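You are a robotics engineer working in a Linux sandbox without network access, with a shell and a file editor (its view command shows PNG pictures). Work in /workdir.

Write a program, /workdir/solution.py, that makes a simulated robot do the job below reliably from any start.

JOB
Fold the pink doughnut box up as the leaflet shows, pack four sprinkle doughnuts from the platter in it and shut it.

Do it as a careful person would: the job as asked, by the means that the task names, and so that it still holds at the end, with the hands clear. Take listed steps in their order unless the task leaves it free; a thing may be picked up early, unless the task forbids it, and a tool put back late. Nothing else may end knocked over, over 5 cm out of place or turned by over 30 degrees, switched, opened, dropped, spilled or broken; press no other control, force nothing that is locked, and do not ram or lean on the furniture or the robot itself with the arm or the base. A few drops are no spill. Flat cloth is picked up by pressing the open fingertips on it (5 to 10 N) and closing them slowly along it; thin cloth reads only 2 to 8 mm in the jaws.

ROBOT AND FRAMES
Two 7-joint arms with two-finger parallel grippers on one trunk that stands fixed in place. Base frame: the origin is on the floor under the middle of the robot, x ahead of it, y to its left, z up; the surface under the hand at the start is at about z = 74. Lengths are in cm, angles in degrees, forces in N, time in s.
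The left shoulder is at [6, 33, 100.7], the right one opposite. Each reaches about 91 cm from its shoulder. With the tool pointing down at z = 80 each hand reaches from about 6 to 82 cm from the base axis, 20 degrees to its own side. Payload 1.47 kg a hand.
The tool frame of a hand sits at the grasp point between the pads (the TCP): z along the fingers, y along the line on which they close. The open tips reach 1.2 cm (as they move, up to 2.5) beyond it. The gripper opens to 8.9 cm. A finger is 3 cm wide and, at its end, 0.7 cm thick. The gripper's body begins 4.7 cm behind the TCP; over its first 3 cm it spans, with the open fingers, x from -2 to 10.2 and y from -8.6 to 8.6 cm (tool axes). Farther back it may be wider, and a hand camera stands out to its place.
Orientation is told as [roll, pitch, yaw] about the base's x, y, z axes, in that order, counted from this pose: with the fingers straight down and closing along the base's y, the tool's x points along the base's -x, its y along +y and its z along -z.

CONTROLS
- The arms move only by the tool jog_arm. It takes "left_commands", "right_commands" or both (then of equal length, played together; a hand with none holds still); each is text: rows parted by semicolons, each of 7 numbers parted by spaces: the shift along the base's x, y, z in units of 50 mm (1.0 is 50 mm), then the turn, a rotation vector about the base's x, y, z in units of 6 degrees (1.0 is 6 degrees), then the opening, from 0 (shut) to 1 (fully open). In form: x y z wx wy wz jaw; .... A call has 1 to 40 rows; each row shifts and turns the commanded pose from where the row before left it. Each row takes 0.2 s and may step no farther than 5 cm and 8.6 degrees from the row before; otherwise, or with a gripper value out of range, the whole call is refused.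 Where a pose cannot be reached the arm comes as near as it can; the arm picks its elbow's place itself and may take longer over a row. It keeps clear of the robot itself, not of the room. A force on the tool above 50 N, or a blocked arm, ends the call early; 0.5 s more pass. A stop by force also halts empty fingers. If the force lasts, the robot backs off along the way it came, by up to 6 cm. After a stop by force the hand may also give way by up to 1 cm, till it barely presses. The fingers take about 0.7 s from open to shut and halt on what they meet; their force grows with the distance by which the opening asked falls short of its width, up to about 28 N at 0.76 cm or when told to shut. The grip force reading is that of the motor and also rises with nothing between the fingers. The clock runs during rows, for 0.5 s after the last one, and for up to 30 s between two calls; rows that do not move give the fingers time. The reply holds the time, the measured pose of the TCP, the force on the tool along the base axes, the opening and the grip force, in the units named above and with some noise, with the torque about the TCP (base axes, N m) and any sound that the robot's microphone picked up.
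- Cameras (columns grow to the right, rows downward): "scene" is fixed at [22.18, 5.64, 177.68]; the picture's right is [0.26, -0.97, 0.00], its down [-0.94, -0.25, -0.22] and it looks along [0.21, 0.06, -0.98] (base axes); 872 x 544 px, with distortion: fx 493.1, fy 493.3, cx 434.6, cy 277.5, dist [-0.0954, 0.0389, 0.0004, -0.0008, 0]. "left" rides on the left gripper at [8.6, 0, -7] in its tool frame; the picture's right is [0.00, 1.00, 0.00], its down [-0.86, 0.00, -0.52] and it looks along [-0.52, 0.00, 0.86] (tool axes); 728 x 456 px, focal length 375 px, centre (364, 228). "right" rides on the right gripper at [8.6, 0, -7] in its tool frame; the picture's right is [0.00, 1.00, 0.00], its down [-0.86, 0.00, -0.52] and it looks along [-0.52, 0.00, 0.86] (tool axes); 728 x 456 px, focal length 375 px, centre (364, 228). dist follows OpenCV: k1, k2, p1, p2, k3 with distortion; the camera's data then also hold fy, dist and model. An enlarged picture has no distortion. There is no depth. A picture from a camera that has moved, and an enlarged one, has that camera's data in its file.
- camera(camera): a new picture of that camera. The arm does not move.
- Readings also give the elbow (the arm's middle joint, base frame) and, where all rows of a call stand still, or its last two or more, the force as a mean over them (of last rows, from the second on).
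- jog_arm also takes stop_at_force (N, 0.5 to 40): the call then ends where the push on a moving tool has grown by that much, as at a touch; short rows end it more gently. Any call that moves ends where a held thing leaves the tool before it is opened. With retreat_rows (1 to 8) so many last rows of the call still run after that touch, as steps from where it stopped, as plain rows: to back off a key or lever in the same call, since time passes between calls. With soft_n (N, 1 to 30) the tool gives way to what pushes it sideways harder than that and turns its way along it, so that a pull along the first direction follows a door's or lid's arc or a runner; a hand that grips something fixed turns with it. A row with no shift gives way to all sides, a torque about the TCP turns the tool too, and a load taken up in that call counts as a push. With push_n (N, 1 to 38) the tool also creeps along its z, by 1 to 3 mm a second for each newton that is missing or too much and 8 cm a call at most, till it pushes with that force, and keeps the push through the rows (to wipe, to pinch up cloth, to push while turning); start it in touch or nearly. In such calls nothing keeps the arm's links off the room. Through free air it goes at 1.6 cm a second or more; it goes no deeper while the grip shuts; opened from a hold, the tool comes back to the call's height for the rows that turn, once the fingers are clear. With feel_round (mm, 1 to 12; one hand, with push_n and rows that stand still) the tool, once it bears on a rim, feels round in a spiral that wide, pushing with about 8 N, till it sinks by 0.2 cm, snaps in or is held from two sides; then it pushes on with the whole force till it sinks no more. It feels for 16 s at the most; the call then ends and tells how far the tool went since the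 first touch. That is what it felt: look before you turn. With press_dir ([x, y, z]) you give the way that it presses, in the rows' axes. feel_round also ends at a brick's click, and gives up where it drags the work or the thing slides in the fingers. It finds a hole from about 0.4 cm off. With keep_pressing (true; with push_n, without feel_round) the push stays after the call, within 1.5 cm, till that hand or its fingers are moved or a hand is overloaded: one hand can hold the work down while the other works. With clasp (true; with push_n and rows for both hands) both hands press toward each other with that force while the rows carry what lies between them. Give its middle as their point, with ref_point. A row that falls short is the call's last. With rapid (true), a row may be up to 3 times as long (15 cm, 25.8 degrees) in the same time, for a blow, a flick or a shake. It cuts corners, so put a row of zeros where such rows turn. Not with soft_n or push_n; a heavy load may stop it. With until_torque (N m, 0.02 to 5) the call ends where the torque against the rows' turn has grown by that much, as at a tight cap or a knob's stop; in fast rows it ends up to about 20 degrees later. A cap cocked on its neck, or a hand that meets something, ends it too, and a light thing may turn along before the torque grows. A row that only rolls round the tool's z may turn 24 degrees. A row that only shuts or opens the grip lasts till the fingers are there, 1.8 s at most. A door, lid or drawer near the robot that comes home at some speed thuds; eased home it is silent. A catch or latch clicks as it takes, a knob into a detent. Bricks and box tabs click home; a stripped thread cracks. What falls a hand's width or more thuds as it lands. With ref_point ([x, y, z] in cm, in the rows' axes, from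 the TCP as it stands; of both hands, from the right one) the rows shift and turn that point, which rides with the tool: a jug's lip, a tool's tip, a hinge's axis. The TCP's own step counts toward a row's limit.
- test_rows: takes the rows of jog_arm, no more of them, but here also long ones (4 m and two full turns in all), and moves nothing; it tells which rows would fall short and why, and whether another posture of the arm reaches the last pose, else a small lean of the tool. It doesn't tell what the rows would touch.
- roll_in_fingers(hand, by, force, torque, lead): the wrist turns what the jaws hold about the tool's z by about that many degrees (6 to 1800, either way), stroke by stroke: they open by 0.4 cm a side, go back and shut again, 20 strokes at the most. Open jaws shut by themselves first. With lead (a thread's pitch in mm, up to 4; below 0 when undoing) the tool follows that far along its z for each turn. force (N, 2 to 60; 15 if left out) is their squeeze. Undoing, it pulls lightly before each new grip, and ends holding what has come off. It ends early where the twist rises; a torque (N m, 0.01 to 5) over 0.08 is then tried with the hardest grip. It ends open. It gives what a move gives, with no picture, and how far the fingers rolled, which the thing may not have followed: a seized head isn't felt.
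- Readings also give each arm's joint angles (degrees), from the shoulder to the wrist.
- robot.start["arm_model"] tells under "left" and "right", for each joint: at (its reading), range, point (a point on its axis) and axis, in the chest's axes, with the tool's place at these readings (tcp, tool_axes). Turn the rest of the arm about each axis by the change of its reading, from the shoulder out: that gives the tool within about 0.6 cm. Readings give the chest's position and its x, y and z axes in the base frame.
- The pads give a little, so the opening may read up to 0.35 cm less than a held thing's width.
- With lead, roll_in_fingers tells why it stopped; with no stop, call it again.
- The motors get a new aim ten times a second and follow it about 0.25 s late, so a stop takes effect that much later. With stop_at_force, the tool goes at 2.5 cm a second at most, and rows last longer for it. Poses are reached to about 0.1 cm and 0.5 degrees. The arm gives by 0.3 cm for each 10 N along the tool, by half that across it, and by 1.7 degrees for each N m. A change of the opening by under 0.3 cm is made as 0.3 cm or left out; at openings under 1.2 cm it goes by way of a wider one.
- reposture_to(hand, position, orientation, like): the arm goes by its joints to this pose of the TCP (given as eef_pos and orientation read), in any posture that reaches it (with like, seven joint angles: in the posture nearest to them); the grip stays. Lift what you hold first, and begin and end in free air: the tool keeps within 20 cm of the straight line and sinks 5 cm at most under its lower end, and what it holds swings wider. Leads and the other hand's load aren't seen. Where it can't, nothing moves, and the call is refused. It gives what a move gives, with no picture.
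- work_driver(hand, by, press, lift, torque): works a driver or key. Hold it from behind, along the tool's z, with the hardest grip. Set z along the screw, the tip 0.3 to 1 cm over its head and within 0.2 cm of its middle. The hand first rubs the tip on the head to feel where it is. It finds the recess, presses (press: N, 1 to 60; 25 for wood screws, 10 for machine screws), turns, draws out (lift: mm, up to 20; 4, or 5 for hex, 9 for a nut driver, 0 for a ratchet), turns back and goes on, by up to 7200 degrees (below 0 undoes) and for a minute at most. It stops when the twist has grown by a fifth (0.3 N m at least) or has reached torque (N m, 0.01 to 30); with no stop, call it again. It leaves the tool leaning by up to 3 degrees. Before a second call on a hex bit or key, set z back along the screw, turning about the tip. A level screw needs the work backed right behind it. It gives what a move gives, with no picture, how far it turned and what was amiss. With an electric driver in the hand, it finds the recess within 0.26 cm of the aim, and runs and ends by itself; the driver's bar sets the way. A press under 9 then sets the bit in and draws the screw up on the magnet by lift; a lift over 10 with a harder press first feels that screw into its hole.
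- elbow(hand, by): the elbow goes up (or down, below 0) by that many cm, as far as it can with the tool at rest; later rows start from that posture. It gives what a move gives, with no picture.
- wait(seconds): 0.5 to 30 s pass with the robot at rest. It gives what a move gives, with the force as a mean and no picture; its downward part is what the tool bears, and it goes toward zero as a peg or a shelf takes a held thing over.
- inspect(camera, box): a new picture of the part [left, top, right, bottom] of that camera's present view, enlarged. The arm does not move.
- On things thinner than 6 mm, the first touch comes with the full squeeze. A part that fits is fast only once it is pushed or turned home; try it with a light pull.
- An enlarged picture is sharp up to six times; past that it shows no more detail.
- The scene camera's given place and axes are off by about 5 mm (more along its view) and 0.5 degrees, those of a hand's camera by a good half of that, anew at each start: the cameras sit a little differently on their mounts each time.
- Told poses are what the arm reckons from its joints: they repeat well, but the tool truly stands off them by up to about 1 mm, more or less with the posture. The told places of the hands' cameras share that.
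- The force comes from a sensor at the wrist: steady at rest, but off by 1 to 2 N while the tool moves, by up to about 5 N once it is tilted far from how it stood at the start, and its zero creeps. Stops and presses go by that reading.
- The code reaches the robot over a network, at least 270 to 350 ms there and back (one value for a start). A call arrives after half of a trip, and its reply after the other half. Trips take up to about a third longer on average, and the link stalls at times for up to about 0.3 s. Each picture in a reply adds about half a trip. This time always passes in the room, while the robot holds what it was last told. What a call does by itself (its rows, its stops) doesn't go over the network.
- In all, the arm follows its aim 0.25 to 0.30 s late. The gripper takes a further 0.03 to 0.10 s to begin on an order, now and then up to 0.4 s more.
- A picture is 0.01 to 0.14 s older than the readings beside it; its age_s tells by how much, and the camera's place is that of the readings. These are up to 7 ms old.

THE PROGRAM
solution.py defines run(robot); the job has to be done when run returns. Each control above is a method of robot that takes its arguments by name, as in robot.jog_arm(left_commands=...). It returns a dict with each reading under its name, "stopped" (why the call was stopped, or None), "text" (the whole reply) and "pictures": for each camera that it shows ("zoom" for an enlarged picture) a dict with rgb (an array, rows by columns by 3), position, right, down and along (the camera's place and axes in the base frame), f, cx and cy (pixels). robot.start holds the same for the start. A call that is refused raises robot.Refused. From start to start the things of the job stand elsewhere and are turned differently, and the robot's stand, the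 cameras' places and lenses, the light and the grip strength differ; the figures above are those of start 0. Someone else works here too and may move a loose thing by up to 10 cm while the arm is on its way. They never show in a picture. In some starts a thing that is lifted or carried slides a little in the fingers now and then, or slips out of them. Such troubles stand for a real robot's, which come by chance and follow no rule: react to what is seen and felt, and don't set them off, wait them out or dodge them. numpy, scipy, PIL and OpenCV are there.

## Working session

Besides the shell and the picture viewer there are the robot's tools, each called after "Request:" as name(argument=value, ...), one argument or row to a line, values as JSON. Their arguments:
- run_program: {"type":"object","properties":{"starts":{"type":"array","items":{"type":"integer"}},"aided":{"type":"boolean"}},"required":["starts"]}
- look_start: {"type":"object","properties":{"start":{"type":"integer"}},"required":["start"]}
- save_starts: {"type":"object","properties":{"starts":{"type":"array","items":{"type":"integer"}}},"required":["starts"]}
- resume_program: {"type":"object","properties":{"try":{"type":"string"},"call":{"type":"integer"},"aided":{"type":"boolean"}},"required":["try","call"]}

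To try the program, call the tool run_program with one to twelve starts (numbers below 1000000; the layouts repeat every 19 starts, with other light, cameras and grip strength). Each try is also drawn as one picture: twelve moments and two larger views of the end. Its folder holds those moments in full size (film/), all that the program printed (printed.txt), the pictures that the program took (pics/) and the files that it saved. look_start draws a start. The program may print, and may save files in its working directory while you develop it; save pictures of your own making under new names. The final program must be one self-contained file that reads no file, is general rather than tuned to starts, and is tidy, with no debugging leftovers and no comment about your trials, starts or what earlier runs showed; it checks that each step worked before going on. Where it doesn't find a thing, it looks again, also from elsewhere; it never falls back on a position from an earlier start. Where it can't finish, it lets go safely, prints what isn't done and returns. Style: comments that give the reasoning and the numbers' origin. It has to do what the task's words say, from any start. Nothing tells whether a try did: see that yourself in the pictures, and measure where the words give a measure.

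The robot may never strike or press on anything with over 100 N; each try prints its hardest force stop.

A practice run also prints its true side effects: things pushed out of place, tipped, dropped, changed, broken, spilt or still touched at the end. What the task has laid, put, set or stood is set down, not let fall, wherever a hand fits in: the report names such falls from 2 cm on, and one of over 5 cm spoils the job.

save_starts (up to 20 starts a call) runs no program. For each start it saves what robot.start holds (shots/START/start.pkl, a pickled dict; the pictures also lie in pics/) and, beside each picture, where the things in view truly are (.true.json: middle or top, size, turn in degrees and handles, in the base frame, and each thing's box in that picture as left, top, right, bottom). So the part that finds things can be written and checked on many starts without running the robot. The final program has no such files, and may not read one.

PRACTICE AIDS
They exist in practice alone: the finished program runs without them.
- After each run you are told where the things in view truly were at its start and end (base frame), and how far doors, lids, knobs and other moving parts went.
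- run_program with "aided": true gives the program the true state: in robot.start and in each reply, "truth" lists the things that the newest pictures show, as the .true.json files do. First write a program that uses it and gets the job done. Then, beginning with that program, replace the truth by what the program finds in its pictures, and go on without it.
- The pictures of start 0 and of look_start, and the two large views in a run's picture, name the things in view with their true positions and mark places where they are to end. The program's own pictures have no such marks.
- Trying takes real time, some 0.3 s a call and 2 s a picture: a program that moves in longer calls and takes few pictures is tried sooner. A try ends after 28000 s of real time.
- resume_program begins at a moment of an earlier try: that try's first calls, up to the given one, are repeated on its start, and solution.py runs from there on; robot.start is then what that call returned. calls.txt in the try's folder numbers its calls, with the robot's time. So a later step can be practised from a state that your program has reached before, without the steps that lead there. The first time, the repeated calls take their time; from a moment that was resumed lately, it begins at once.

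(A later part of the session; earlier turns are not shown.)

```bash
            along, normal = np.array([-su * s, sv * c, 0]), np.array([-su * c, -sv * s, 0])
            behind = CARD / 2 + (fingers @ normal).max()
            return self.aim((su * SIDE_U, sv * EAR_V, height) + 4.2 * along - behind * normal, worker.axes)
        self.approach(worker, holder)
        self.hover(holder)
        self.hold(holder, 20)
        for su, name in names.items():
            first = min(self.carton.bends[name] - 25, 55)
            self.arms.move({worker.hand: [at(su, first, 9), at(su, first, 7)]})
            self.arms.lower({worker.hand: at(su, first)})
            self.expect({name: 91})
            self.arms.move({worker.hand: [at(su, a) for a in np.linspace(first, 171, 16)] + PAUSE * 2
                            + [at(su, a) for a in range(160, 50, -15)] + [at(su, 55, 9)]})

    def push_sides(self):
        """Bending the ears leans the sides out; pushed 2 degrees past upright they stay upright."""
        _, worker, holder = EARS["front"]
        worker, holder = self.eased(worker, [(-12, -5), (12, -5)]), self.eased(holder)
        self.approach(worker, holder)
        self.hover(holder)
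        self.hold(holder, 20)
        for su, at in SIDES.items():
            if self.carton.bends[at + " side"] < 88:
                # The bar behind the pad, 1.27 cm from the tool's axis, meets the side's top edge.
                lean = -2.8 * worker.axes[0, 2] / worker.axes[2, 2]
                away, near = ((su * u + lean, -5, 2.5) for u in (11.3, SIDE_U + 1.25))
                self.arms.move({worker.hand: [self.aim(away + 6.5 * UP, worker.axes)]})
                self.arms.lower({worker.hand: self.aim(away, worker.axes)})
                self.expect({at + " side": 90})
                self.arms.move({worker.hand: [self.aim(near, worker.axes, step=0.5)] + PAUSE * 2 + [
                    self.aim(away, worker.axes, step=1), self.aim(away + 6.5 * UP, worker.axes)]})

    def fold_front(self):
        """Front wall up, inner wall over the ears, tabs into their slots; they click as they go home."""
        clicks = self.arms.clicks

        def shortfall():
            return max(86 - self.carton.bends["front wall"], 3 if self.arms.clicks == clicks else 0)

        def act():
            if self.carton.bends["front wall"] < 86:
                stroke, first = self.begin_flap("front wall", push=10, hold=28, lean_back=0)
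                stroke.carry(first, 95, push=10)
                self.fold_over()
                self.pinch_wall()
            else:
                self.approach(Post("right", (0, -7.7), tool(-180)))
            self.expect({"front wall": 90, "wall top": 90, "inner wall": 90})
            self.seat_wall()
        self.until(shortfall, act, ["front wall"], "the front wall")

    def fold_over(self):
        """The same finger tips the inner wall over the ears, about the wall's narrow top."""
        axes, way = tool(-180, -10, -15), []
        fingers = FINGERS @ axes.T
        for angle, radius in ((20, 3), (30, 3), (45, 2.5), (60, 2.5), (75, 2.5)):
            c, s = cos_sin(angle)
            along, normal = np.array([0, s, c]), np.array([0, c, -s])
            behind = (fingers[fingers @ along < 5.3 - radius] @ normal).max() - 0.1
            point = (-2, -WALL_V, WALL + CARD / 2) + (WALL_TOP + radius) * along - behind * normal
            way += [self.aim(point, axes, step=1)] + PAUSE
        self.arms.move({"right": way})

    def pinch_wall(self):
        """The fingers slide down astride the double wall and close on it.  The tabs would jam on the
        floor short of their slots, so the fingers rise a little as they close, and take them along."""
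        def astride(outer, opening, height):
            """The outer pad at v = outer, the tips at this height."""
            return self.aim((-1, outer + opening / 2, height), tool(-180), tip_at(opening), opening=opening)
        self.arms.move({"right": [astride(-5, 0, 7), astride(-4.2, 0, 7)]
                        + [astride(-4.2 - w, w, 7) for w in (1.3, 2.1, 3, 3.8, 4.6)] + PAUSE * 2}, step=1)
        try:
            for stop in ((-8.6, 4.5, 5.5), (-8.4, 4.4, 4), (-8.35, 4.2, 2.5), (-8.35, 3.7, 1.3), (-8.35, 3.2, 0.7),
                         (-8.35, 2.7, 0.9), (-8.35, 2.2, 1.2), (-8.35, 1.7, 1.5), (-8.35, 1.3, 1.8), (-8.35, 0.9, 1.9),
                         (-8.2, 0.5, 1.9), (-8.2, 0.5, 0.9), (-8.1, 0.1, 0.6), (-8.35, 1.25, 0.5), (-8.2, 0.6, 0.5)):
                with suppress(Slip):       # card that yields between the pads feels like a loss
                    self.arms.move({"right": [astride(*stop)] + PAUSE * 3}, step=0.7)
            width = self.arms.reply["right_gripper_width"]
        finally:                           # half open, the fingers would wedge on the wall and lift the box
            with suppress(Slip):
                self.arms.move({"right": [astride(-8.8, 2, 0.8), *PAUSE * 2, astride(-9.8, 4, 0.8), *PAUSE * 3]})
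        self.arms.rise({"right": 8})
        if not 0.7 < width < 1.2:
            raise Snag("the double wall is not 0.9 cm thick")

    def seat_wall(self):
        """3 N on the wall's top click the tabs in, and about 23 N square the top."""
        post = Post("right", (0, -7.7), tool(-180))
        self.arms.move({"right": [self.aim((*post.spot, 8), post.axes, opening=0)] + PAUSE * 4})
        self.hover(post, 5.5)
        give, point = self.give("right", TIP), np.array([*post.spot, 5.5])
        self.arms.move({"right": [aim for force in (3, 8, 15, 21, 27) for aim in
                                  (self.aim(point - force * give[:, 2], post.axes), *PAUSE * 2)]}, step=0.5)

    def fold_lid_flaps(self):
        """The tuck is left well short of a right angle: sprung against the front wall, it holds the lid shut."""
        self.survey()
        self.make_room(LID_STAGE)
        self.look()
        for at in SIDES.values():
            self.fold_flap(at + " wing", top=171, least=88)
        self.fold_flap("tuck", top=130, least=62)

    def under_lid(self, wall, lid, radius, lean):
        """The left fingertip on the lid's outer face, with the back wall and the lid at these angles."""
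        def way(angle):
            return np.array([0, *cos_sin(angle)])
        point = (0, WALL_V, CARD / 2) + WALL * way(wall) + radius * way(wall + lid) - CARD / 2 * way(wall + lid + 90)
        return self.aim(point, tool(270, 0, lean), TIP - (1.5, 0, 0), opening=0)

    def hold_tray(self):
        self.hover(WALL_HOLDER, 5.4)
        self.hold(WALL_HOLDER, 15, height=5.4)

    def tilt_lid(self):
        """The lid lies too flat to get under: pinch the tuck and swing it about the back wall's crease."""
        lean = rot("x", self.carton.bends["tuck"] - 90)

        def at(angle, opening, above=0):
            swing = rot("x", angle)
            point = (0, WALL_V, CARD / 2) + swing @ ((0, TUCK_V - WALL_V, 0) + (1.8 + above) * lean[:, 2])
            return self.aim(point, swing @ lean @ tool(180), opening=opening)
        first = self.carton.bends["back wall"] + 0.75 * self.carton.bends["lid"]
        self.approach(Post("left", (0, 32), lean @ tool(180)), WALL_HOLDER)
        self.hold_tray()
        self.arms.move({"left": [at(first, 3, 7)] + PAUSE})
        self.arms.lower({"left": at(first, 3)})
        self.arms.move({"left": [at(first, 0)] + PAUSE * 3})
        try:
            self.expect({"back wall": 14, "lid": 3})
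            self.arms.move({"left": [at(a, 0) for a in (*np.arange(first, 60, 4), 60, *range(60, 21, -4))]})
        finally:
            self.arms.move({"left": [Aim(opening=3)] + PAUSE * 2})
        self.arms.move({"left": [at(22, 3, 6)]})

    def stand_lid(self):
        """The left finger slips under the lid and stands the back wall up; returns the way it took."""
        wall, lid = self.carton.bends["back wall"] - 9, self.carton.bends["lid"] - 3
        way = [self.under_lid(a, max(lid, 5 * ramp(a, 80, 90)), 13.4, 35 - 20 * ramp(a, 35, 90))
               for a in np.linspace(wall, 90, 8)]
        beside = way[0]._replace(position=way[0].position + 7 * self.carton.axes[:, 1])
        self.approach(Post("left", (0, self.carton.to_box(beside.position + beside.axes @ TIP)[1]), tool(270, 0, 35)),
                      WALL_HOLDER)
        self.hold_tray()
        self.arms.lower({"left": beside})
        self.arms.move({"left": way + [self.under_lid(90, max(lid, 15), 13.4, 15)] + PAUSE}, step=1.5)
        return [beside] + way

    def fold_back(self):
        """The ears keep the back wall from being overbent: stood up, it sinks back to 34 degrees."""
        def stand():
            way = self.stand_lid()
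            self.expect({"back wall": 34, "lid": 4})
            self.arms.move({"left": way[::-1]}, step=1.5)
        watch = ["back wall", "lid", "tuck"]
        self.headroom["left"] = LID_CLEAR
        self.until(lambda: 9 - self.carton.bends["back wall"], self.tilt_lid, watch, "the back wall", slack=2)
        self.until(lambda: 25 - self.carton.bends["back wall"], stand, watch, "the back wall")

    def pack(self):
        """One doughnut at a time.  Each round counts them anew, so a lost one is simply fetched again."""
        for _ in range(14):
            seen = find_doughnuts(self.look())
            inside = [spot for spot in seen if np.abs(self.carton.to_box((*spot, 0))[:2]).max() < SIDE_U]
            places = self.carton.to_base([(*spot, 0) for spot, _ in SLOTS])[:, :2]
            free = [i for i, place in enumerate(places) if all(np.linalg.norm(place - spot) > 1.1 for spot in inside)]
            if not free:
                return
            strays = [spot for spot in inside if np.linalg.norm(places - spot, axis=1).min() > 1.1]
            try:
                if strays:
                    spot, others = strays[0], inside
                else:
                    others = self.loose_doughnuts()
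                    spot = min(others, key=lambda spot: np.linalg.norm(spot - self.carton.place[:2]))
                rest = [other for other in inside if other is not spot]
                slot = max(free, key=lambda i: min([5.5] + [np.linalg.norm(places[i] - other) for other in rest]))
                self.carry(self.pick(spot, others), *SLOTS[slot])
            except Snag as snag:
                print(f"packing: {snag}; looking again")
        raise Snag("not all four doughnuts are in the box")

    def loose_doughnuts(self):
        """The doughnuts outside the box: looked for where they were last seen, else everywhere."""
        def outside(spots):
            return [spot for spot in spots if np.abs(self.carton.to_box((*spot, 0))[:2]).max() > SIDE_U]
        if outside(self.doughnuts):
            x, y = np.mean(outside(self.doughnuts), 0)
            self.doughnuts = find_doughnuts(self.views_from({"right": np.array([x, y - 7, TABLE + 32])}))
        if not outside(self.doughnuts):
            self.survey()
            self.look()
        if not outside(self.doughnuts):
            raise Snag("no doughnut is to be seen")
        return outside(self.doughnuts)

    def pick(self, spot, others):
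        """Take the doughnut; returns the pose in which it was taken."""
        def over(height, opening):
            return Aim(np.r_[spot, TABLE + height] - axes @ tip_at(opening), axes, opening)
        for _ in range(4):                 # look once more from just above: it may have been moved
            axes = tool(grasp_yaw(spot, [other for other in others if np.linalg.norm(other - spot) > 3], self.carton))
            self.arms.move({"right": [over(12, ROUND_DOUGHNUT), over(CARRY_HEIGHT, ROUND_DOUGHNUT)] + PAUSE * 2})
            seen, aimed = find_doughnuts([self.view("right")]), spot
            if not seen:
                raise Snag("the doughnut is gone")
            spot = min(seen, key=lambda spot: np.linalg.norm(spot - aimed))
            if np.linalg.norm(spot - aimed) < 1:
                break
            others = seen
        else:
            raise Snag("the doughnut does not stay in place")
        self.arms.move({"right": [over(CARRY_HEIGHT, ROUND_DOUGHNUT)]})
        self.arms.lower({"right": over(3.6, ROUND_DOUGHNUT)})
        self.arms.touch("right", over(-0.3, ROUND_DOUGHNUT), 2)
        height = self.arms.point("right", tip_at(ROUND_DOUGHNUT))[2] - TABLE + 0.1
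        if height > 1.7:
            raise Snag("the fingers do not get down beside the doughnut")
        self.arms.move({"right": [over(height, w) for w in (ROUND_DOUGHNUT, 5.2, 4.6, ON_DOUGHNUT)] + PAUSE * 3})
        return over(height, ON_DOUGHNUT)

    def carry(self, taken, slot, yaw):
        """Carry the doughnut low over the wall and set it down in its place; or back where it was."""
        tip = tip_at(ON_DOUGHNUT)
        lifted = taken._replace(position=np.r_[taken.position[:2], TABLE + CARRY_HEIGHT + tip[2]])
        goal = self.aim((*slot, CARD + 0.3), tool(yaw), tip)
        try:
            self.arms.move({"right": [lifted._replace(step=1), self.aim((*slot, CARRY_HEIGHT), tool(yaw), tip)]
                            + PAUSE * 2}, step=1.5)
            view = self.view("right")
            middle = self.arms.point("right", tip + (1, 0, -0.8))
            if not sample(cv2.blur(np.nan_to_num(dough(view)), (50, 50)), view.project(middle[None]))[0] > 0.4:
                raise Slip("the doughnut is not between the fingers")
            self.make_sure([view, self.view("left")])
        except Slip:
            raise
        except Snag:
            self.arms.move({"right": [lifted]}, step=1.5)
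            goal = taken
        self.arms.touch("right", goal, 3)
        position, axes = self.arms.aim["right"]
        opened = Aim(position + axes @ (tip - tip_at(ROUND_DOUGHNUT)), axes, ROUND_DOUGHNUT)
        self.arms.move({"right": [opened] + PAUSE * 4 + [Aim(opened.position + 3 * UP, step=0.7)]})

    def shut(self):
        """Shut is when the lid, let go, lies level on the tray with no flap outside."""
        self.until(lambda: 176 - self.carton.bends["back wall"] - self.carton.bends["lid"], self.lower_lid,
                   ["back wall", "lid"], "the lid", slack=2)

    def lower_lid(self):
        """The left finger lowers the lid; on the way the right one pushes the tuck in behind the front wall."""
        def on_tuck(angle):
            """With the lid at 70 degrees: 3.7 cm down the tuck's outer face."""
            R, t = Carton((0, 0, 0), {"back wall": 90, "lid": 70, "tuck": angle}).frames()["tuck"]
            return pushing(R @ (0, TUCK_V + 3.7, 0) + t - TABLE * UP)

        def pushing(point):
            return self.aim(point, tool(-180, 0, -25), TIP - (0, PAD, 0))

        def on_lid(angles):
            return [self.under_lid(90, a, 7, np.clip(88 - a, 0, 10)) for a in angles] + PAUSE
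        self.stand_lid()
        self.arms.move({"left": [self.under_lid(90, *stop) for stop in ((30, 12, 15), (40, 10, 12), (50, 7, 10))]}, step=1.5)
        self.arms.move({"right": [self.aim((0, -7.3, 7), WALL_HOLDER.axes, TIP - (0, PAD, 0)), pushing((0, -12, 8.5))]})
        self.arms.move({"left": on_lid((56, 62, 67, 71))}, step=1)
        self.arms.move({"right": [on_tuck(angle) for angle in (55, 70, 85, 95, 103)] + PAUSE}, step=0.7)
        self.arms.move({"left": on_lid([77]), "right": [pushing((0, -6.9, 6.6))] + PAUSE}, step=0.5)
        self.arms.move({"right": [pushing((0, -13, 7.5))]})
        self.expect({"back wall": 89, "lid": 92, "tuck": 88})
        self.arms.move({"left": on_lid((82, 86, 89, 92, 93))}, step=0.6)

    def withdraw(self):
        with suppress(Snag):
            self.part()
            self.raise_cameras({hand: np.array(SURVEY[hand == "right"][hand]) for hand in HANDS})


CARRY_HEIGHT = 7.0                     # of the tips: the doughnut then clears the walls by 1 cm
ROUND_DOUGHNUT = 5.8                   # leaves 0.5 cm on each side of it
ON_DOUGHNUT = 3.9                      # squeezes it with 1.5 N, far from the 7 N that dent it


def run(robot):
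    job = Job(robot)
    steps = [("finding the blank", job.find_blank),
             ("sliding it within reach", lambda: job.make_room(TRAY_STAGE)),
             ("the sides", job.fold_sides), ("the ears", job.fold_ears), ("the front wall", job.fold_front),
             ("the lid's flaps", job.fold_lid_flaps), ("the back wall", job.fold_back),
             ("packing the doughnuts", job.pack), ("shutting the lid", job.shut)]
    for done, (_, step) in enumerate(steps):
        try:
            step()
        except Snag as snag:
            print(f"Stopped, as {snag}.  Not done:", ", ".join(what for what, _ in steps[done:]))
            break
    else:
        print("The box is folded, packed and shut.")
    job.withdraw()
E
cat > dev_tail.py <<'E'


# ---- dev only
import pickle, time, os, traceback
np.set_printoptions(suppress=True,precision=2,linewidth=200)
TN={'near side':'left side','far side':'right side','near front ear':'left front ear','far front ear':'right front ear','near back ear':'left back ear','far back ear':'right back ear','near wing':'left lid wing','far wing':'right lid wing','tuck':'lid flap'}
SH={'near side':'NS','far side':'FS','near front ear':'NFE','far front ear':'FFE','near back ear':'NBE','far back ear':'FBE','near wing':'NW','far wing':'FWi','tuck':'TU','front wall':'FW','wall top':'WT','inner wall':'IW','back wall':'BW','lid':'LID'}
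class Spy:
    def __init__(s,robot):
        s.r=robot; s.T={}; s.n=CALL0; s.log=open('log.txt','w'); s.last={}; s.start=robot.start; s.Refused=robot.Refused; s.upd(robot.start); s.pics=[]; s.dn=[]
        if 'arm_model' not in s.start: s.start=dict(s.start,arm_model=pickle.load(open('/workdir/shots/3/start.pkl','rb'))['arm_model'])
    def upd(s,r):
        for t in r.get('truth',[]): s.T[t['name'].replace('pink doughnut box ','')]=t
        s.dn=[t['centre'] for t in r.get('truth',[]) if t['name']=='sprinkle doughnut']
    def bends(s): return {n:s.T.get(TN.get(n,n),{}).get('now',0) for n in SH}
    def __getattr__(s,name):
        def call(**kw):
            import sys
            f=sys._getframe(1); who=[]
            while f and len(who)<3:
                if f.f_code.co_name not in('move','<listcomp>','<lambda>','act','until','wrapped'): who.append(f.f_code.co_name)
                f=f.f_back
            r=getattr(s.r,name)(**kw); s.n+=1; s.upd(r); out='%d %s'%(s.n,'<'.join(who))
            if name=='camera':
                p=dict(r['pictures'][kw['camera']]); p['rgb']=cv2.imencode('.png',p['rgb'])[1]
                pickle.dump(dict(n=s.n,hand=kw['camera'],pic=p,truth=dict(s.T),who=who),open('v%03d.pkl'%s.n,'wb'))
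            elif JOB and JOB[0].carton:
                c=JOB[0].carton
                for h in HANDS:
                    if h+'_commands' in kw:
                        R=Rotation.from_euler('xyz',r[h+'_orientation'],degrees=True).as_matrix()@DOWN
                        out+=' %s%s F%s w%.1f'%(h[0],c.to_box(r[h+'_eef_pos']+R@tip_at(r[h+'_gripper_width'])).round(1),(r[h+'_contact_force']@c.axes).round(0),r[h+'_gripper_width'])
                        if r[h+'_finger_force']>0.6 and r[h+'_gripper_width']>.2: out+=' g%.1f'%r[h+'_finger_force']
                    elif np.linalg.norm(r[h+'_contact_force'])>5: out+=' (%sF%s)'%(h[0],(r[h+'_contact_force']@c.axes).round(0))
            b=s.T.get('pink doughnut box')
            now={SH[k]:round(v) for k,v in s.bends().items()}
            if b: now['box']=(*b['centre'][:2],b['yaw'],b['tilt'])
            out+=' '+' '.join('%s%s'%(k,v) for k,v in now.items() if v!=s.last.get(k,0) and (k!='box' or 'box' not in s.last or np.abs(np.subtract(v,s.last[k])).max()>.15))
            if 'box' in now and 'box' in s.last and np.abs(np.subtract(now['box'],s.last['box'])).max()<=.15: now['box']=s.last['box']
            s.last=now
            extra=[l[:110] for l in r['text'].split('\n') if name!='camera' and not l.startswith(('clock','stops so','left_','right_','chest','left joints allow','right joints allow'))]
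            print(out.replace('. ',' ').replace('.]',']').replace('  ',' '),' | '.join(extra),file=s.log,flush=True)
            return r
        return call
JOB=[]
def _wrap(name):
    f=getattr(Bench,name)
    def wrapped(self,*a,**k):
        r=f(self,*a,**k); s=self.robot; c=self.carton; tb=s.bends(); b=s.T.get('pink doughnut box')
        loose=a[0] if a else ()
        line='== %d %s %s'%(s.n,name,c.place.round(1))+(' err%s'%(c.place-[*b['centre'][:2],b['yaw']]).round(1) if b else '')
        line+=' '+' '.join('%s %.0f/%.0f'%(SH[n],c.bends[n],tb[n]) for n in loose)
        line+=' ag%.2f'%agreement(r,c) if r else ' edge%.1f dn%d'%(self.room.edge,len(self.doughnuts))
        print(line,file=s.log,flush=True)
        pickle.dump(dict(place=c.place,bends=c.bends,mounts=self.mounts,wood=self.wood,room=(self.room.edge,self.room.distance),doughnuts=self.doughnuts,headroom=self.headroom),open('s%03d.pkl'%s.n,'wb'))
        return r
    setattr(Bench,name,wrapped)
_wrap('look'); _wrap('survey')
_init=Bench.__init__
def _i(self,robot): _init(self,robot); JOB[:]=[self]
Bench.__init__=_i
_print=print
def print(*a,**k):
    _print(*a,**k)
    if 'file' not in k and JOB: _print('!!',*a,file=JOB[0].robot.log,flush=True)
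_run=run
def run(robot):
    spy=Spy(robot); t=time.time()
    try:
        if not RESUME: _run(spy)
        else:
            j=Job(spy); st=pickle.load(open(RESUME,'rb'))
            j.carton=Carton(st['place'],st['bends']); j.mounts=st['mounts']; j.wood=st['wood']; j.doughnuts=st['doughnuts']; j.headroom=st['headroom']
            j.room=Room.__new__(Room); j.room.edge,j.room.distance=st['room']
            for step in STEPS: eval('j.'+step+('' if '(' in step else '()'))
    except Exception: print(traceback.format_exc()[-700:])
    print('calls',spy.n,'real %.0f'%(time.time()-t),{SH[k]:round(v) for k,v in spy.bends().items()})
E
cat > mk2.sh <<'E'
#!/bin/bash
# mk2.sh            -> final solution.py
# mk2.sh dev        -> with logging
# mk2.sh RUN CALL step step.. -> resume from a look/survey state
cd /workdir
cat prog/[a-f]_*.py > solution.py
[ -z "$1" ] && exit
if [ "$1" = dev ]; then echo -e "\nCALL0=0;RESUME=None" >> solution.py
else r=$1; c=$2; shift 2; python3 - "$r" "$c" "$@" >> solution.py <<'P'
import sys; r,c,*st=sys.argv[1:]
print("\nCALL0=%d;RESUME='/workdir/runs/%s/s%03d.pkl';STEPS=%r"%(int(c),r,int(c),st))
P
fi
cat dev_tail.py >> solution.py
E
chmod +x mk2.sh; ./mk2.sh dev; python3 -c "
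import solution as S, numpy as np
for eyes in S.SURVEY:
  for h,e in eyes.items():
    A=S.tool(90 if h=='left' else -90)@S.rot('y',31); tip=np.array(e)-A@S.CAMERA+A@S.TIP; print(h,e,tip,S.overreach(h,tip,A))
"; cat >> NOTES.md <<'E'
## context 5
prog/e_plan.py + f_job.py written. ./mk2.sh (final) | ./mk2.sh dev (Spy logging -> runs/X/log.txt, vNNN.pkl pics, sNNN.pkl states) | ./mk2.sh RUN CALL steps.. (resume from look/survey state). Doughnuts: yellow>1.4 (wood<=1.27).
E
```

```text
left (46, 54, 119) [ 46.    56.51 106.48] 0.0
right (46, 0, 119) [ 46.    -2.51 106.48] 0.0
left (46, 30, 119) [ 46.    32.51 106.48] 0.0
right (46, -28, 119) [ 46.   -30.51 106.48] 0.0
```

Request:
run_program(
  starts=[3],
  aided=true,
)

```text
start 3: the program ran to its end; ended at 1425 s after 558 calls; force stops 5, the hardest at 64 N; side effects: none; picture: runs/055_start3/film.png
truly, at the start (base frame, cm): pink doughnut box middle [44.5, 15.9, 74.1], turned 9.0 degrees; sprinkle doughnut middle [40.2, -16.9, 75.7], turned -81.0 degrees; pink doughnut box inside top [44.5, 16.1, 74.3], turned 9.0 degrees; sprinkle doughnut middle [50.7, -20.0, 75.7], turned -11.0 degrees; sprinkle doughnut middle [43.9, -23.6, 75.7], turned 59.0 degrees; sprinkle doughnut middle [47.1, -13.1, 75.7], turned -151.0 degrees; pink doughnut box front wall middle [46.2, 5.3, 74.1], turned to -0.0 degrees (shut 90.0, open 0.0); pink doughnut box wall top middle [46.7, 2.5, 74.1], turned to -0.0 degrees (shut 90.0, open 0.0); pink doughnut box left side middle [34.5, 14.3, 74.1], turned to -0.0 degrees (shut 90.0, open 0.0); pink doughnut box right side middle [54.6, 17.5, 74.1], turned to -0.0 degrees (shut 90.0, open 0.0); pink doughnut box left front ear middle [36.1, 3.7,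 74.1], turned to -0.0 degrees (shut 90.0, open 0.0); pink doughnut box right front ear middle [56.3, 6.9, 74.1], turned to -0.0 degrees (shut 90.0, open 0.0); pink doughnut box inner wall middle [47.1, -0.3, 74.1], turned to 0.0 degrees (shut 90.0, open 0.0); platter middle [45.5, -18.4, 74.9], turned -151.0 degrees; pink doughnut box back wall middle [42.9, 26.5, 74.1], turned to -0.0 degrees (shut 90.0, open 0.0); pink doughnut box left back ear middle [32.8, 24.9, 74.1], turned to 0.0 degrees (shut 90.0, open 0.0)
truly, at the end (base frame, cm): pink doughnut box middle [46.6, 10.1, 74.1], turned 3.0 degrees; sprinkle doughnut middle [49.8, 13.8, 75.5]; pink doughnut box inside top [46.6, 10.3, 74.3], turned 3.0 degrees; sprinkle doughnut middle [42.7, 13.3, 75.5]; sprinkle doughnut middle [49.7, 7.6, 75.5]; sprinkle doughnut middle [44.0, 7.2, 75.5]; platter middle [45.5, -18.4, 74.9], turned -151.0 degrees; pink doughnut box lid flap middle [46.3, 16.6, 93.1], turned to 79.3 degrees (shut 90.0, open 0.0); pink doughnut box lid middle [46.1, 20.1, 85.6], turned to 49.8 degrees (shut 90.0, open 0.0); pink doughnut box wall top middle [47.0, 2.3, 79.2], turned to 90.6 degrees (shut 90.0, open 0.0)
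truly, parts that move: pink doughnut box front wall turns from 90 (shut) to 0 (open) degrees: -0 at the start, -0.5 to 90.5 on the way, 89.4 at the end; pink doughnut box wall top turns from 90 (shut) to 0 (open) degrees: -0 at the start, -0 to 98.2 on the way, 90.6 at the end; pink doughnut box left side turns from 90 (shut) to 0 (open) degrees: -0 at the start, -0 to 161.6 on the way, 89.4 at the end; pink doughnut box right side turns from 90 (shut) to 0 (open) degrees: -0 at the start, -0 to 161.4 on the way, 89.3 at the end; pink doughnut box left front ear turns from 90 (shut) to 0 (open) degrees: -0 at the start, -78.9 to 90.3 on the way, 89.6 at the end; pink doughnut box right front ear turns from 90 (shut) to 0 (open) degrees: -0 at the start, -78.9 to 90.5 on the way, 89.6 at the end; pink doughnut box inner wall turns from 90 (shut) to 0 (open) degrees: 0 at the start, 0 to 109.5 on the way, 88.6 at the end; pink doughnut box back wall turns from 90 (shut) to 0 (open) degrees: -0 at the start, -0.7 to 90.5 on the way, 90.5 at the end
the near side: the flap's edge is not to be felt; looking again
the near wing: stopped in row 3 (right hand): the force on the tool passed its limit at 50 N (the readings are from after the stop); the commanded pose is now the measured one; looking again
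the near wing: stopped in row 3 (right hand): the force on the tool passed its limit at 50 N (the readings are from after the stop); the commanded pose is now the measured one; looking again
the lid: stopped in row 20 (left hand): the force on the tool passed its limit at 58 N (the readings are from after the stop); the commanded pose is now the measured one; looking again
the lid: stopped in row 20 (left hand): the force on the tool passed its limit at 64 N (the readings are from after the stop); the commanded pose is now the measured one; looking again
the lid: stopped in row 20 (left hand): the force on the tool passed its limit at 61 N (the readings are from after the stop); the commanded pose is now the measured one; looking again
Stopped, as the lid does not stay as it should.  Not done: shutting the lid
calls 558 real 1711 {'NS': 89, 'FS': 89, 'NFE': 90, 'FFE': 90, 'NBE': 87, 'FBE': 87, 'NW': 88, 'FWi': 88, 'TU': 79, 'FW': 89, 'WT': 91, 'IW': 89, 'BW': 90, 'LID': 50}
```

```bash
cd /workdir && wc runs/055_start3/log.txt && grep -E '^(==|!!)' runs/055_start3/log.txt | cut -c1-190
```

```text
  601  7504 43481 runs/055_start3/log.txt
== 9 survey [44.8 15.9  9. ] err[ 0.3  0.  -0. ]  edge25.5 dn4
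== 22 survey [45.1 17.1  7.8] err[ 0.2  0.  -0.2]  edge26.0 dn4
== 35 survey [45.2 17.3  7.5] err[ 0.3 -0.  -0.5]  edge25.5 dn4
== 56 look [45.  17.2  7.4] err[ 0.1 -0.1 -0.6]  ag0.90
== 74 look [44.8 16.9  7.8] err[ 0.1 -0.2 -0.2] FS 80/80 FBE -29/-29 FFE -29/-29 ag0.94
== 89 look [44.8 16.8  7.9] err[ 0.1 -0.1 -0.1] FS 87/88 FBE -39/-39 FFE -39/-39 ag0.95
!! the near side: the flap's edge is not to be felt; looking again
== 107 look [44.6 16.9  7.9] err[ 0.  -0.1 -0.1] NS 0/0 NBE -1/0 NFE 2/0 ag0.93
== 125 look [44.5 16.9  7.7] err[ 0.1 -0.1 -0.3] NS 81/82 NBE -34/-35 NFE -35/-35 ag0.98
== 140 look [44.4 17.   7.6] err[ 0.1 -0.1 -0.4] NS 89/90 NBE -39/-40 NFE -39/-40 ag0.98
== 157 look [44.4 16.8  7. ] err[ 0.1 -0.1 -0. ] FS 82/83 FBE 84/83 FFE -39/-39 NS 82/83 NBE 87/86 NFE -39/-40 ag0.93
== 171 look [44.3 16.7  6.8] err[ 0.1 -0.1 -0.2] FS 81/82 FBE 87/87 FFE -39/-39 NS 82/83 NBE 86/86 NFE -39/-40 ag0.95
== 188 look [44.3 16.7  6.9] err[ 0.1 -0.1 -0.1] FS 80/81 FBE 87/87 FFE 82/82 NS 81/81 NBE 86/86 NFE 84/85 ag0.88
== 205 look [44.3 16.7  6.9] err[ 0.1 -0.1 -0.1] FS 78/79 FBE 87/87 FFE 85/86 NS 80/80 NBE 87/86 NFE 87/88 ag0.87
== 219 look [44.3 16.7  6.8] err[ 0.1 -0.1 -0.2] FS 78/78 FBE 87/87 FFE 88/88 NS 79/80 NBE 86/86 NFE 87/88 ag0.88
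== 236 look [44.2 16.7  6.7] err[ 0.  -0.1 -0.3] FS 89/89 FBE 87/87 FFE 88/88 NS 90/91 NBE 86/86 NFE 88/88 ag0.96
== 275 look [44.3 16.6  6.6] err[ 0.1 -0.1 -0.4] FW 89/89 ag0.96
== 282 survey [44.3 16.6  6.6] err[ 0.1 -0.1 -0.4]  edge25.5 dn4
== 286 look [44.3 16.6  6.6] err[ 0.1 -0.1 -0.4]  ag0.95
== 304 look [44.1 16.4  6.6] err[ 0.  -0.1 -0.4] FWi 92/92 ag0.93
!! the near wing: stopped in row 3 (right hand): the force on the tool passed its limit at 50 N (the readings are from after the stop); the commanded pose is now the measured one; looking ag
== 321 look [44.1 16.4  6.6] err[ 0.  -0.1 -0.4] NW 0/0 ag0.96
!! the near wing: stopped in row 3 (right hand): the force on the tool passed its limit at 50 N (the readings are from after the stop); the commanded pose is now the measured one; looking ag
== 338 look [44.1 16.4  6.5] err[ 0.1 -0.1 -0.5] NW -0/0 ag0.93
== 356 look [44.  16.4  6.7] err[ 0.  -0.2 -0.3] NW 92/92 ag0.95
== 374 look [44.  16.2  6.8] err[ 0.  -0.2 -0.2] TU 55/54 ag0.96
== 389 look [44.  16.2  6.9] err[-0.  -0.1 -0.1] TU 62/62 ag0.92
== 405 look [44.  16.1  6.8] err[-0.  -0.1 -0.2] BW 15/-0 LID -1/0 TU 65/65 ag0.94
== 419 look [44.  16.1  6.8] err[ 0.  -0.1 -0.2] BW 36/-0 LID -2/-0 TU 66/65 ag0.95
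== 424 look [44.  16.1  6.8] err[-0.  -0.1 -0.2]  ag0.94
== 442 look [44.  16.1  6.8] err[-0.  -0.1 -0.2]  ag0.95
== 460 look [44.  16.1  6.9] err[ 0.  -0.1 -0.1]  ag0.97
== 478 look [44.  16.1  6.9] err[ 0.  -0.1 -0.1]  ag0.96
== 496 look [44.  16.1  6.8] err[-0.  -0.1 -0.2]  ag0.96
== 516 look [44.1 15.8  6.7] err[ 0.  -0.2 -0.3] BW 50/90 LID 50/49 ag0.91
!! the lid: stopped in row 20 (left hand): the force on the tool passed its limit at 58 N (the readings are from after the stop); the commanded pose is now the measured one; looking again
== 529 look [45.1 13.9  4. ] err[ 0. -0.  0.] BW 50/90 LID 51/50 ag0.80
!! the lid: stopped in row 20 (left hand): the force on the tool passed its limit at 64 N (the readings are from after the stop); the commanded pose is now the measured one; looking again
== 542 look [45.9 11.8  4. ] err[ 0.1 -0.1 -0. ] BW 50/90 LID 52/50 ag0.81
!! the lid: stopped in row 20 (left hand): the force on the tool passed its limit at 61 N (the readings are from after the stop); the commanded pose is now the measured one; looking again
== 555 look [46.7 10.   2.9] err[ 0.1 -0.1 -0.1] BW 50/90 LID 52/50 ag0.79
!! Stopped, as the lid does not stay as it should.  Not done: shutting the lid
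!! calls 558 real 1711 {'NS': 89, 'FS': 89, 'NFE': 90, 'FFE': 90, 'NBE': 87, 'FBE': 87, 'NW': 88, 'FWi': 88, 'TU': 79, 'FW': 89, 'WT': 91, 'IW': 89, 'BW': 90, 'LID': 50}
```

View /workdir/runs/055_start3/film.png

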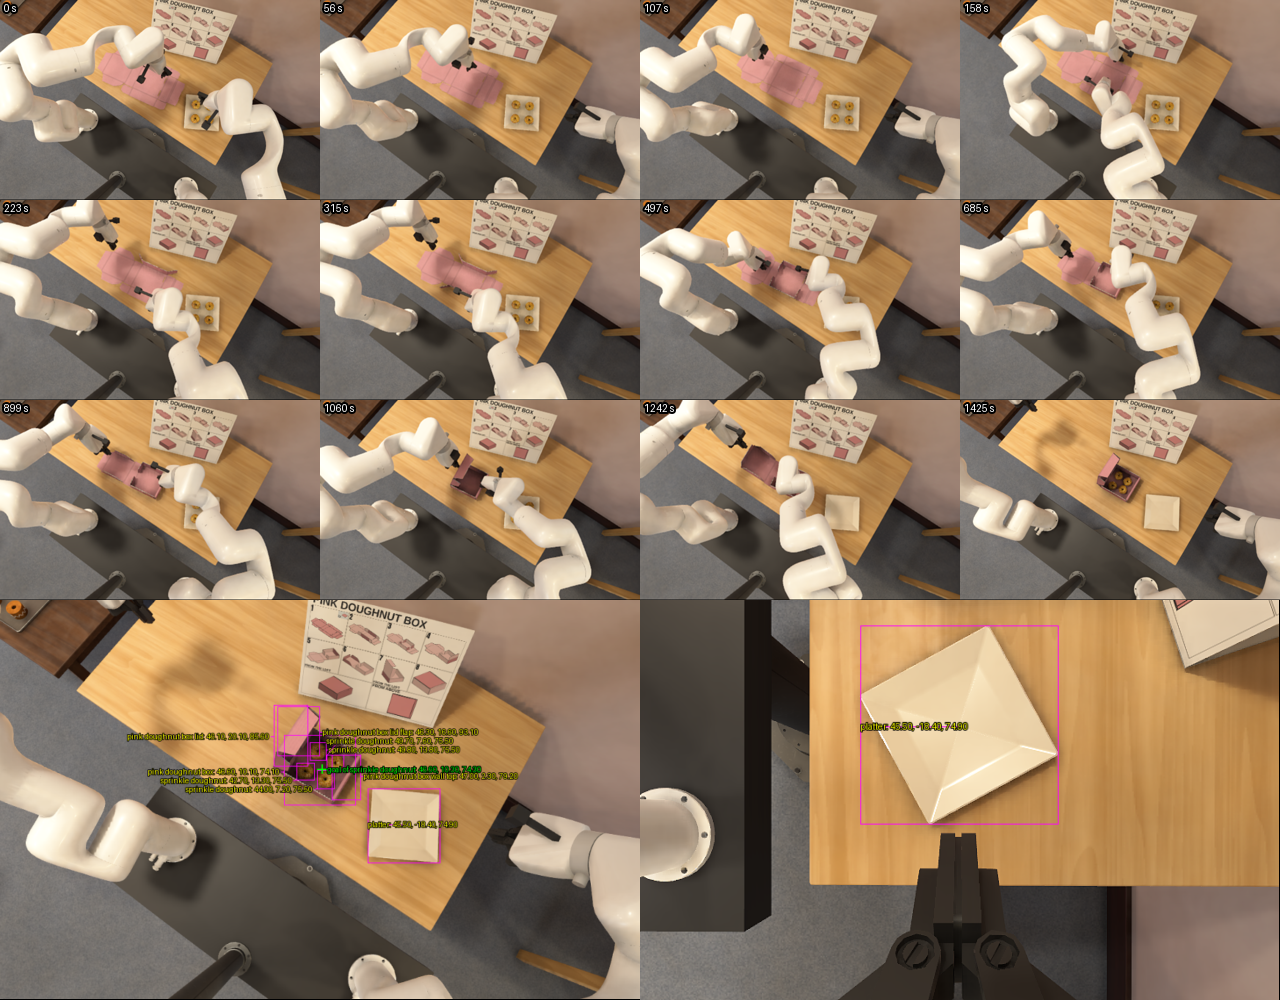

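```bash
cd /workdir && L=runs/055_start3/log.txt; show(){ awk -v a=$1 -v b=$2 '$1+0>=a && $1+0<=b && $2 !~ /^view/' $L | sed -E 's/<[a-z_<]+//; s/the force on the tool //; s/stopped in row/ST/' | cut -c1-150; echo; }; show 10 16; show 23 29; show 57 71; show 90 104; show 112 122; show 305 318; show 497 513
```

```text
10 slide l[-0.1 1.9 18 ] F[0 0 0] w5.0  
12 lower l[-0  1.9 1.4] F[0 0 0] w5.0  
13 touch l[0 1.9 0.4] F[0 0 1] w5.0  ST 7 (left hand): changed by as much as was asked; the commanded pose now li
14 slide l[0.7 3.9 0.3] F[-2 -2 6] w5.0 g1.3 box(44.9, 17.1, 8.0, 0) 
15 rise l[-0.1 2.1 12.9] F[ 0 -0 -0] w5.0  
16 part l[-0.1 22 12.9] F[-0 -0 -0] w5.0  

23 slide l[-0  2.2 17.8] F[ 0 -0 0] w5.0  
25 lower l[0 2.2 1.2] F[ 0 -0 0] w5.0  
26 touch l[-0  2.2 0.3] F[-0 0 0] w5.0  ST 6 (left hand): changed by as much as was asked; the commanded pose now li
27 slide l[0.2 2.5 0.3] F[-0 -2 5] w5.0 g0.9 box(45.0, 17.3, 8.0, 0) 
28 rise l[-0.1 1.9 12.9] F[ 0 -0 -0] w5.0  
29 part l[-0 22.1 12.8] F[ 0 0 -0] w5.0  

57 approach l[13.6 22.2 14.8] F[ 0 -0 0] w0.0 r[-4.1 -7.9 14.9] F[-0 0 -0] w0.0  
58 approach l[13.5 0.1 12.8] F[ 0 -0 0] w0.0 r[-4.2 0.1 13 ] F[0 0 0] w0.0  
61 lower r[-3.4 1.3 1.7] F[-0 -0 -0] w0.0  
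62 lower l[14.1 -1.2 0.8] F[ 0 -0 0] w0.0  
63 touch l[14.1 -1.2 0.5] F[-0 -0 0] w0.0  ST 4 (left hand): changed by as much as was asked; the commanded pose now li
64 hold r[-3.5 1.3 0.6] F[ 0 5 24] w0.0  
65 feel_edge l[13.9 -1.3 0.6] F[-0 0 0] w0.0 (rF[ 0 5 24])  
66 feel_edge l[13.3 -1.3 0.6] F[ 9 -1 0] w0.0 (rF[ 0 5 24])  
67 lift l[12.4 -1.3 2.6] F[12 -0 1] w0.0 (rF[-4 1 27]) FS25 box(44.7, 17.2, 8.0, 0) 
68 carry l[ 4.6 -1.3 2.6] F[ 3 1 25] w0.0 (rF[-3 2 26]) FS149 FFE-33 FBE-33 
69 fold_flap l[10.1 -1.3 4.7] F[ 0 -0 0] w0.0 (rF[-4 1 26]) FS80 FFE-29 FBE-29 
70 rise l[10.1 -1.3 13 ] F[-0 -0 0] w0.0 r[-3.7 1.1 12.9] F[ 0 0 -0] w0.0  
71 part l[10 22 13] F[-0 -0 0] w0.0 r[-3.7 -7.9 12.9] F[ 0 0 -0] w0.0  

90 approach l[ 4 21.9 15 ] F[ 0 -0 -0] w0.0 r[-13.5 -8.1 15 ] F[ 0 0 -0] w0.0  
91 approach l[ 4 -0.1 13 ] F[ 0 0 -0] w0.0 r[-13.5 -0  12.9] F[ 0 -0 -0] w0.0  
94 lower l[ 2.7 -0.7 1.5] F[0 0 0] w0.0  
95 lower r[-14  1.3  1 ] F[ 0 -0 -0] w0.0  
96 touch r[-14  1.3  0.5] F[ 0 -0 0] w0.0  ST 5 (right hand): changed by as much as was asked; the commanded pose now l
97 hold l[ 2.6 -0.6 0.4] F[ 4 -3 24] w0.0  
98 feel_edge (lF[ 4 -2 24]) r[-13.9  1.2  0.6] F[ 0 0 -0] w0.0  
99 feel_edge (lF[ 4 -3 24]) r[-12.6  1.2  0.8] F[-0 -0 1] w0.0  
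100 feel_edge (lF[ 4 -2 24]) r[-12.4  1.2  0.8] F[-1 0 2] w0.0  
101 feel_edge (lF[ 4 -2 24]) r[-12  1.1  0.8] F[-1 0 2] w0.0  
102 feel_edge (lF[ 4 -2 24]) r[-11.7  1.1  0.8] F[-1 0 2] w0.0  
103 rise l[ 2.5 -0.5 13.1] F[ 0 0 -1] w0.0 r[-11.7  1.1 13 ] F[-0 -0 -0] w0.0  
104 part l[ 2.6 22 13 ] F[0 0 0] w0.0 r[-11.7 -8  13 ] F[ 0 -0 0] w0.0  

112 lower l[ 2.7 -0.5 1.5] F[ 0 0 -0] w0.0  
113 lower r[-14.1  1.3  1 ] F[ 0 -0 0] w0.0  
114 touch r[-14.1  1.3  0.5] F[ 0 -0 0] w0.0  ST 5 (right hand): changed by as much as was asked; the commanded pose now l
115 hold l[ 2.6 -0.5 0.4] F[ 4 -2 25] w0.0  
116 feel_edge (lF[ 4 -2 26]) r[-14  1.2  0.5] F[0 0 0] w0.0 box(44.5, 17.0, 8.0, 0) 
117 feel_edge (lF[ 5 -2 25]) r[-13.3  1.3  0.6] F[-8 -0 0] w0.0  
118 lift (lF[ 5 -2 25]) r[-12.5  1.3  2.9] F[-11  1  1] w0.0 NS29 
119 carry (lF[ 5 -1 25]) r[-3.6 1.4 2.5] F[ 2 -2 16] w0.0 NS157 NFE-62 NBE-62 
120 fold_flap (lF[ 4 -2 25]) r[-10.3  1.2  4.6] F[ 0 -0 0] w0.0 NS82 NFE-35 NBE-35 
121 rise l[ 2.6 -0.5 13.1] F[ 0 -0 -0] w0.0 r[-10.4  1.3 13 ] F[ 0 0 -0] w0.0  
122 part l[ 2.6 21.9 13 ] F[ 0 -0 -0] w0.0 r[-10.4 -8  13 ] F[0 0 0] w0.0  

305 approach l[ 2.6 21.9 14.9] F[ 0 -0 0] w0.0 r[-12.3 -8.1 15 ] F[ 0 0 -1] w0.0  
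306 approach l[ 2.6 20.9 12.9] F[ 0 -0 0] w0.0 r[-12.4 20.9 13 ] F[ 0 0 -1] w0.0  
309 lower l[ 1.3 20.3 1.4] F[ 1 -0 0] w0.0  
310 lower r[-13  22.2  1.2] F[-0 1 -1] w0.0  
311 touch r[-13  22.2  0.6] F[-0 0 0] w0.0  ST 6 (right hand): changed by as much as was asked; the commanded pose now l
312 hold l[ 1.1 20.4 0.4] F[ 4 -1 24] w0.0  
313 feel_edge (lF[ 4 -1 24]) r[-12.7 22.2  0.7] F[ 0 1 -0] w0.0  
314 feel_edge (lF[ 4 -1 24]) r[-12.1 22.2  0.7] F[-10  0  0] w0.0  
315 lift (lF[ 4 -1 24]) r[-9.9 21.8 2.6] F[ 0 0 -1] w0.0  
316 lift r[-13.1 22.1  0.6] F[ 0 1 -0] w0.0  ST 3 (right hand): passed its limit at 50 N (the readings are from after the
317 rise l[ 1.1 20.5 12.9] F[ 0 -1 0] w0.0 r[-13  22.1 13 ] F[-0 1 -0] w0.0  
318 part l[ 1.1 22 12.9] F[ 0 -0 0] w0.0 r[-13 -8 13] F[-0 1 -0] w0.0  

497 approach l[ 0.1 33.1 26.1] F[-0 -0 1] w0.0 r[ 0 -8 15.1] F[ 0 1 -1] w0.0  
498 approach l[ 0.1 33 24.1] F[0 0 1] w0.0 r[-0.1 -7.8 13 ] F[ 0 1 -0] w0.0  
501 lower r[ 0.1 -7.2 6.7] F[ 0 1 -1] w0.0  
502 hold r[ 0 -7.2 5.6] F[ 1 3 10] w0.0  
503 lower l[ 0.1 33  7.6] F[0 0 1] w0.0 (rF[ 1 2 11])  
504 stand_lid l[ 0.1 6.3 17.9] F[1 1 1] w0.0 (rF[ 1 2 11]) LID14 box(43.9, 16.2, 7.0, 1) 
505 lower_lid l[ 0.2 4.5 10 ] F[0 1 5] w0.0 (rF[ 1 2 10]) TU64 BW90 LID47 box(43.9, 16.2, 7.0, 0) 
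506 lower_lid r[ 0 -12.5  8.2] F[ 0 1 -1] w0.0 TU62 LID48 
507 lower_lid l[0.1 3.1 7.5] F[-0 -0 2] w0.0 NBE90 FBE90 LID69 box(44.0, 15.8, 7.0, 0) 
508 lower_lid r[ 0.1 -7.4 6.6] F[ 0 0 -1] w0.0 TU108 BW89 LID70 box(44.0, 16.0, 7.0, 0) 
509 lower_lid l[0.2 2.9 7 ] F[-1 2 5] w0.0 r[ 0.1 -7.5 6.3] F[ 0 -1 -2] w0.0 TU110 BW90 LID74 
510 lower_lid r[ -0 -13.5  7.3] F[-0 1 -1] w0.0 TU97 LID75 
511 lower_lid l[0.1 2.6 5.3] F[ 0 -0 2] w0.0 LID92 
512 rise l[ 0.3 2.7 24.1] F[ 0 -0 0] w0.0 r[ 0.1 -13.5 13 ] F[ 0 1 -1] w0.0 TU80 LID49 
513 part l[ 0.2 22 24 ] F[ 0 -1 0] w0.0  
```

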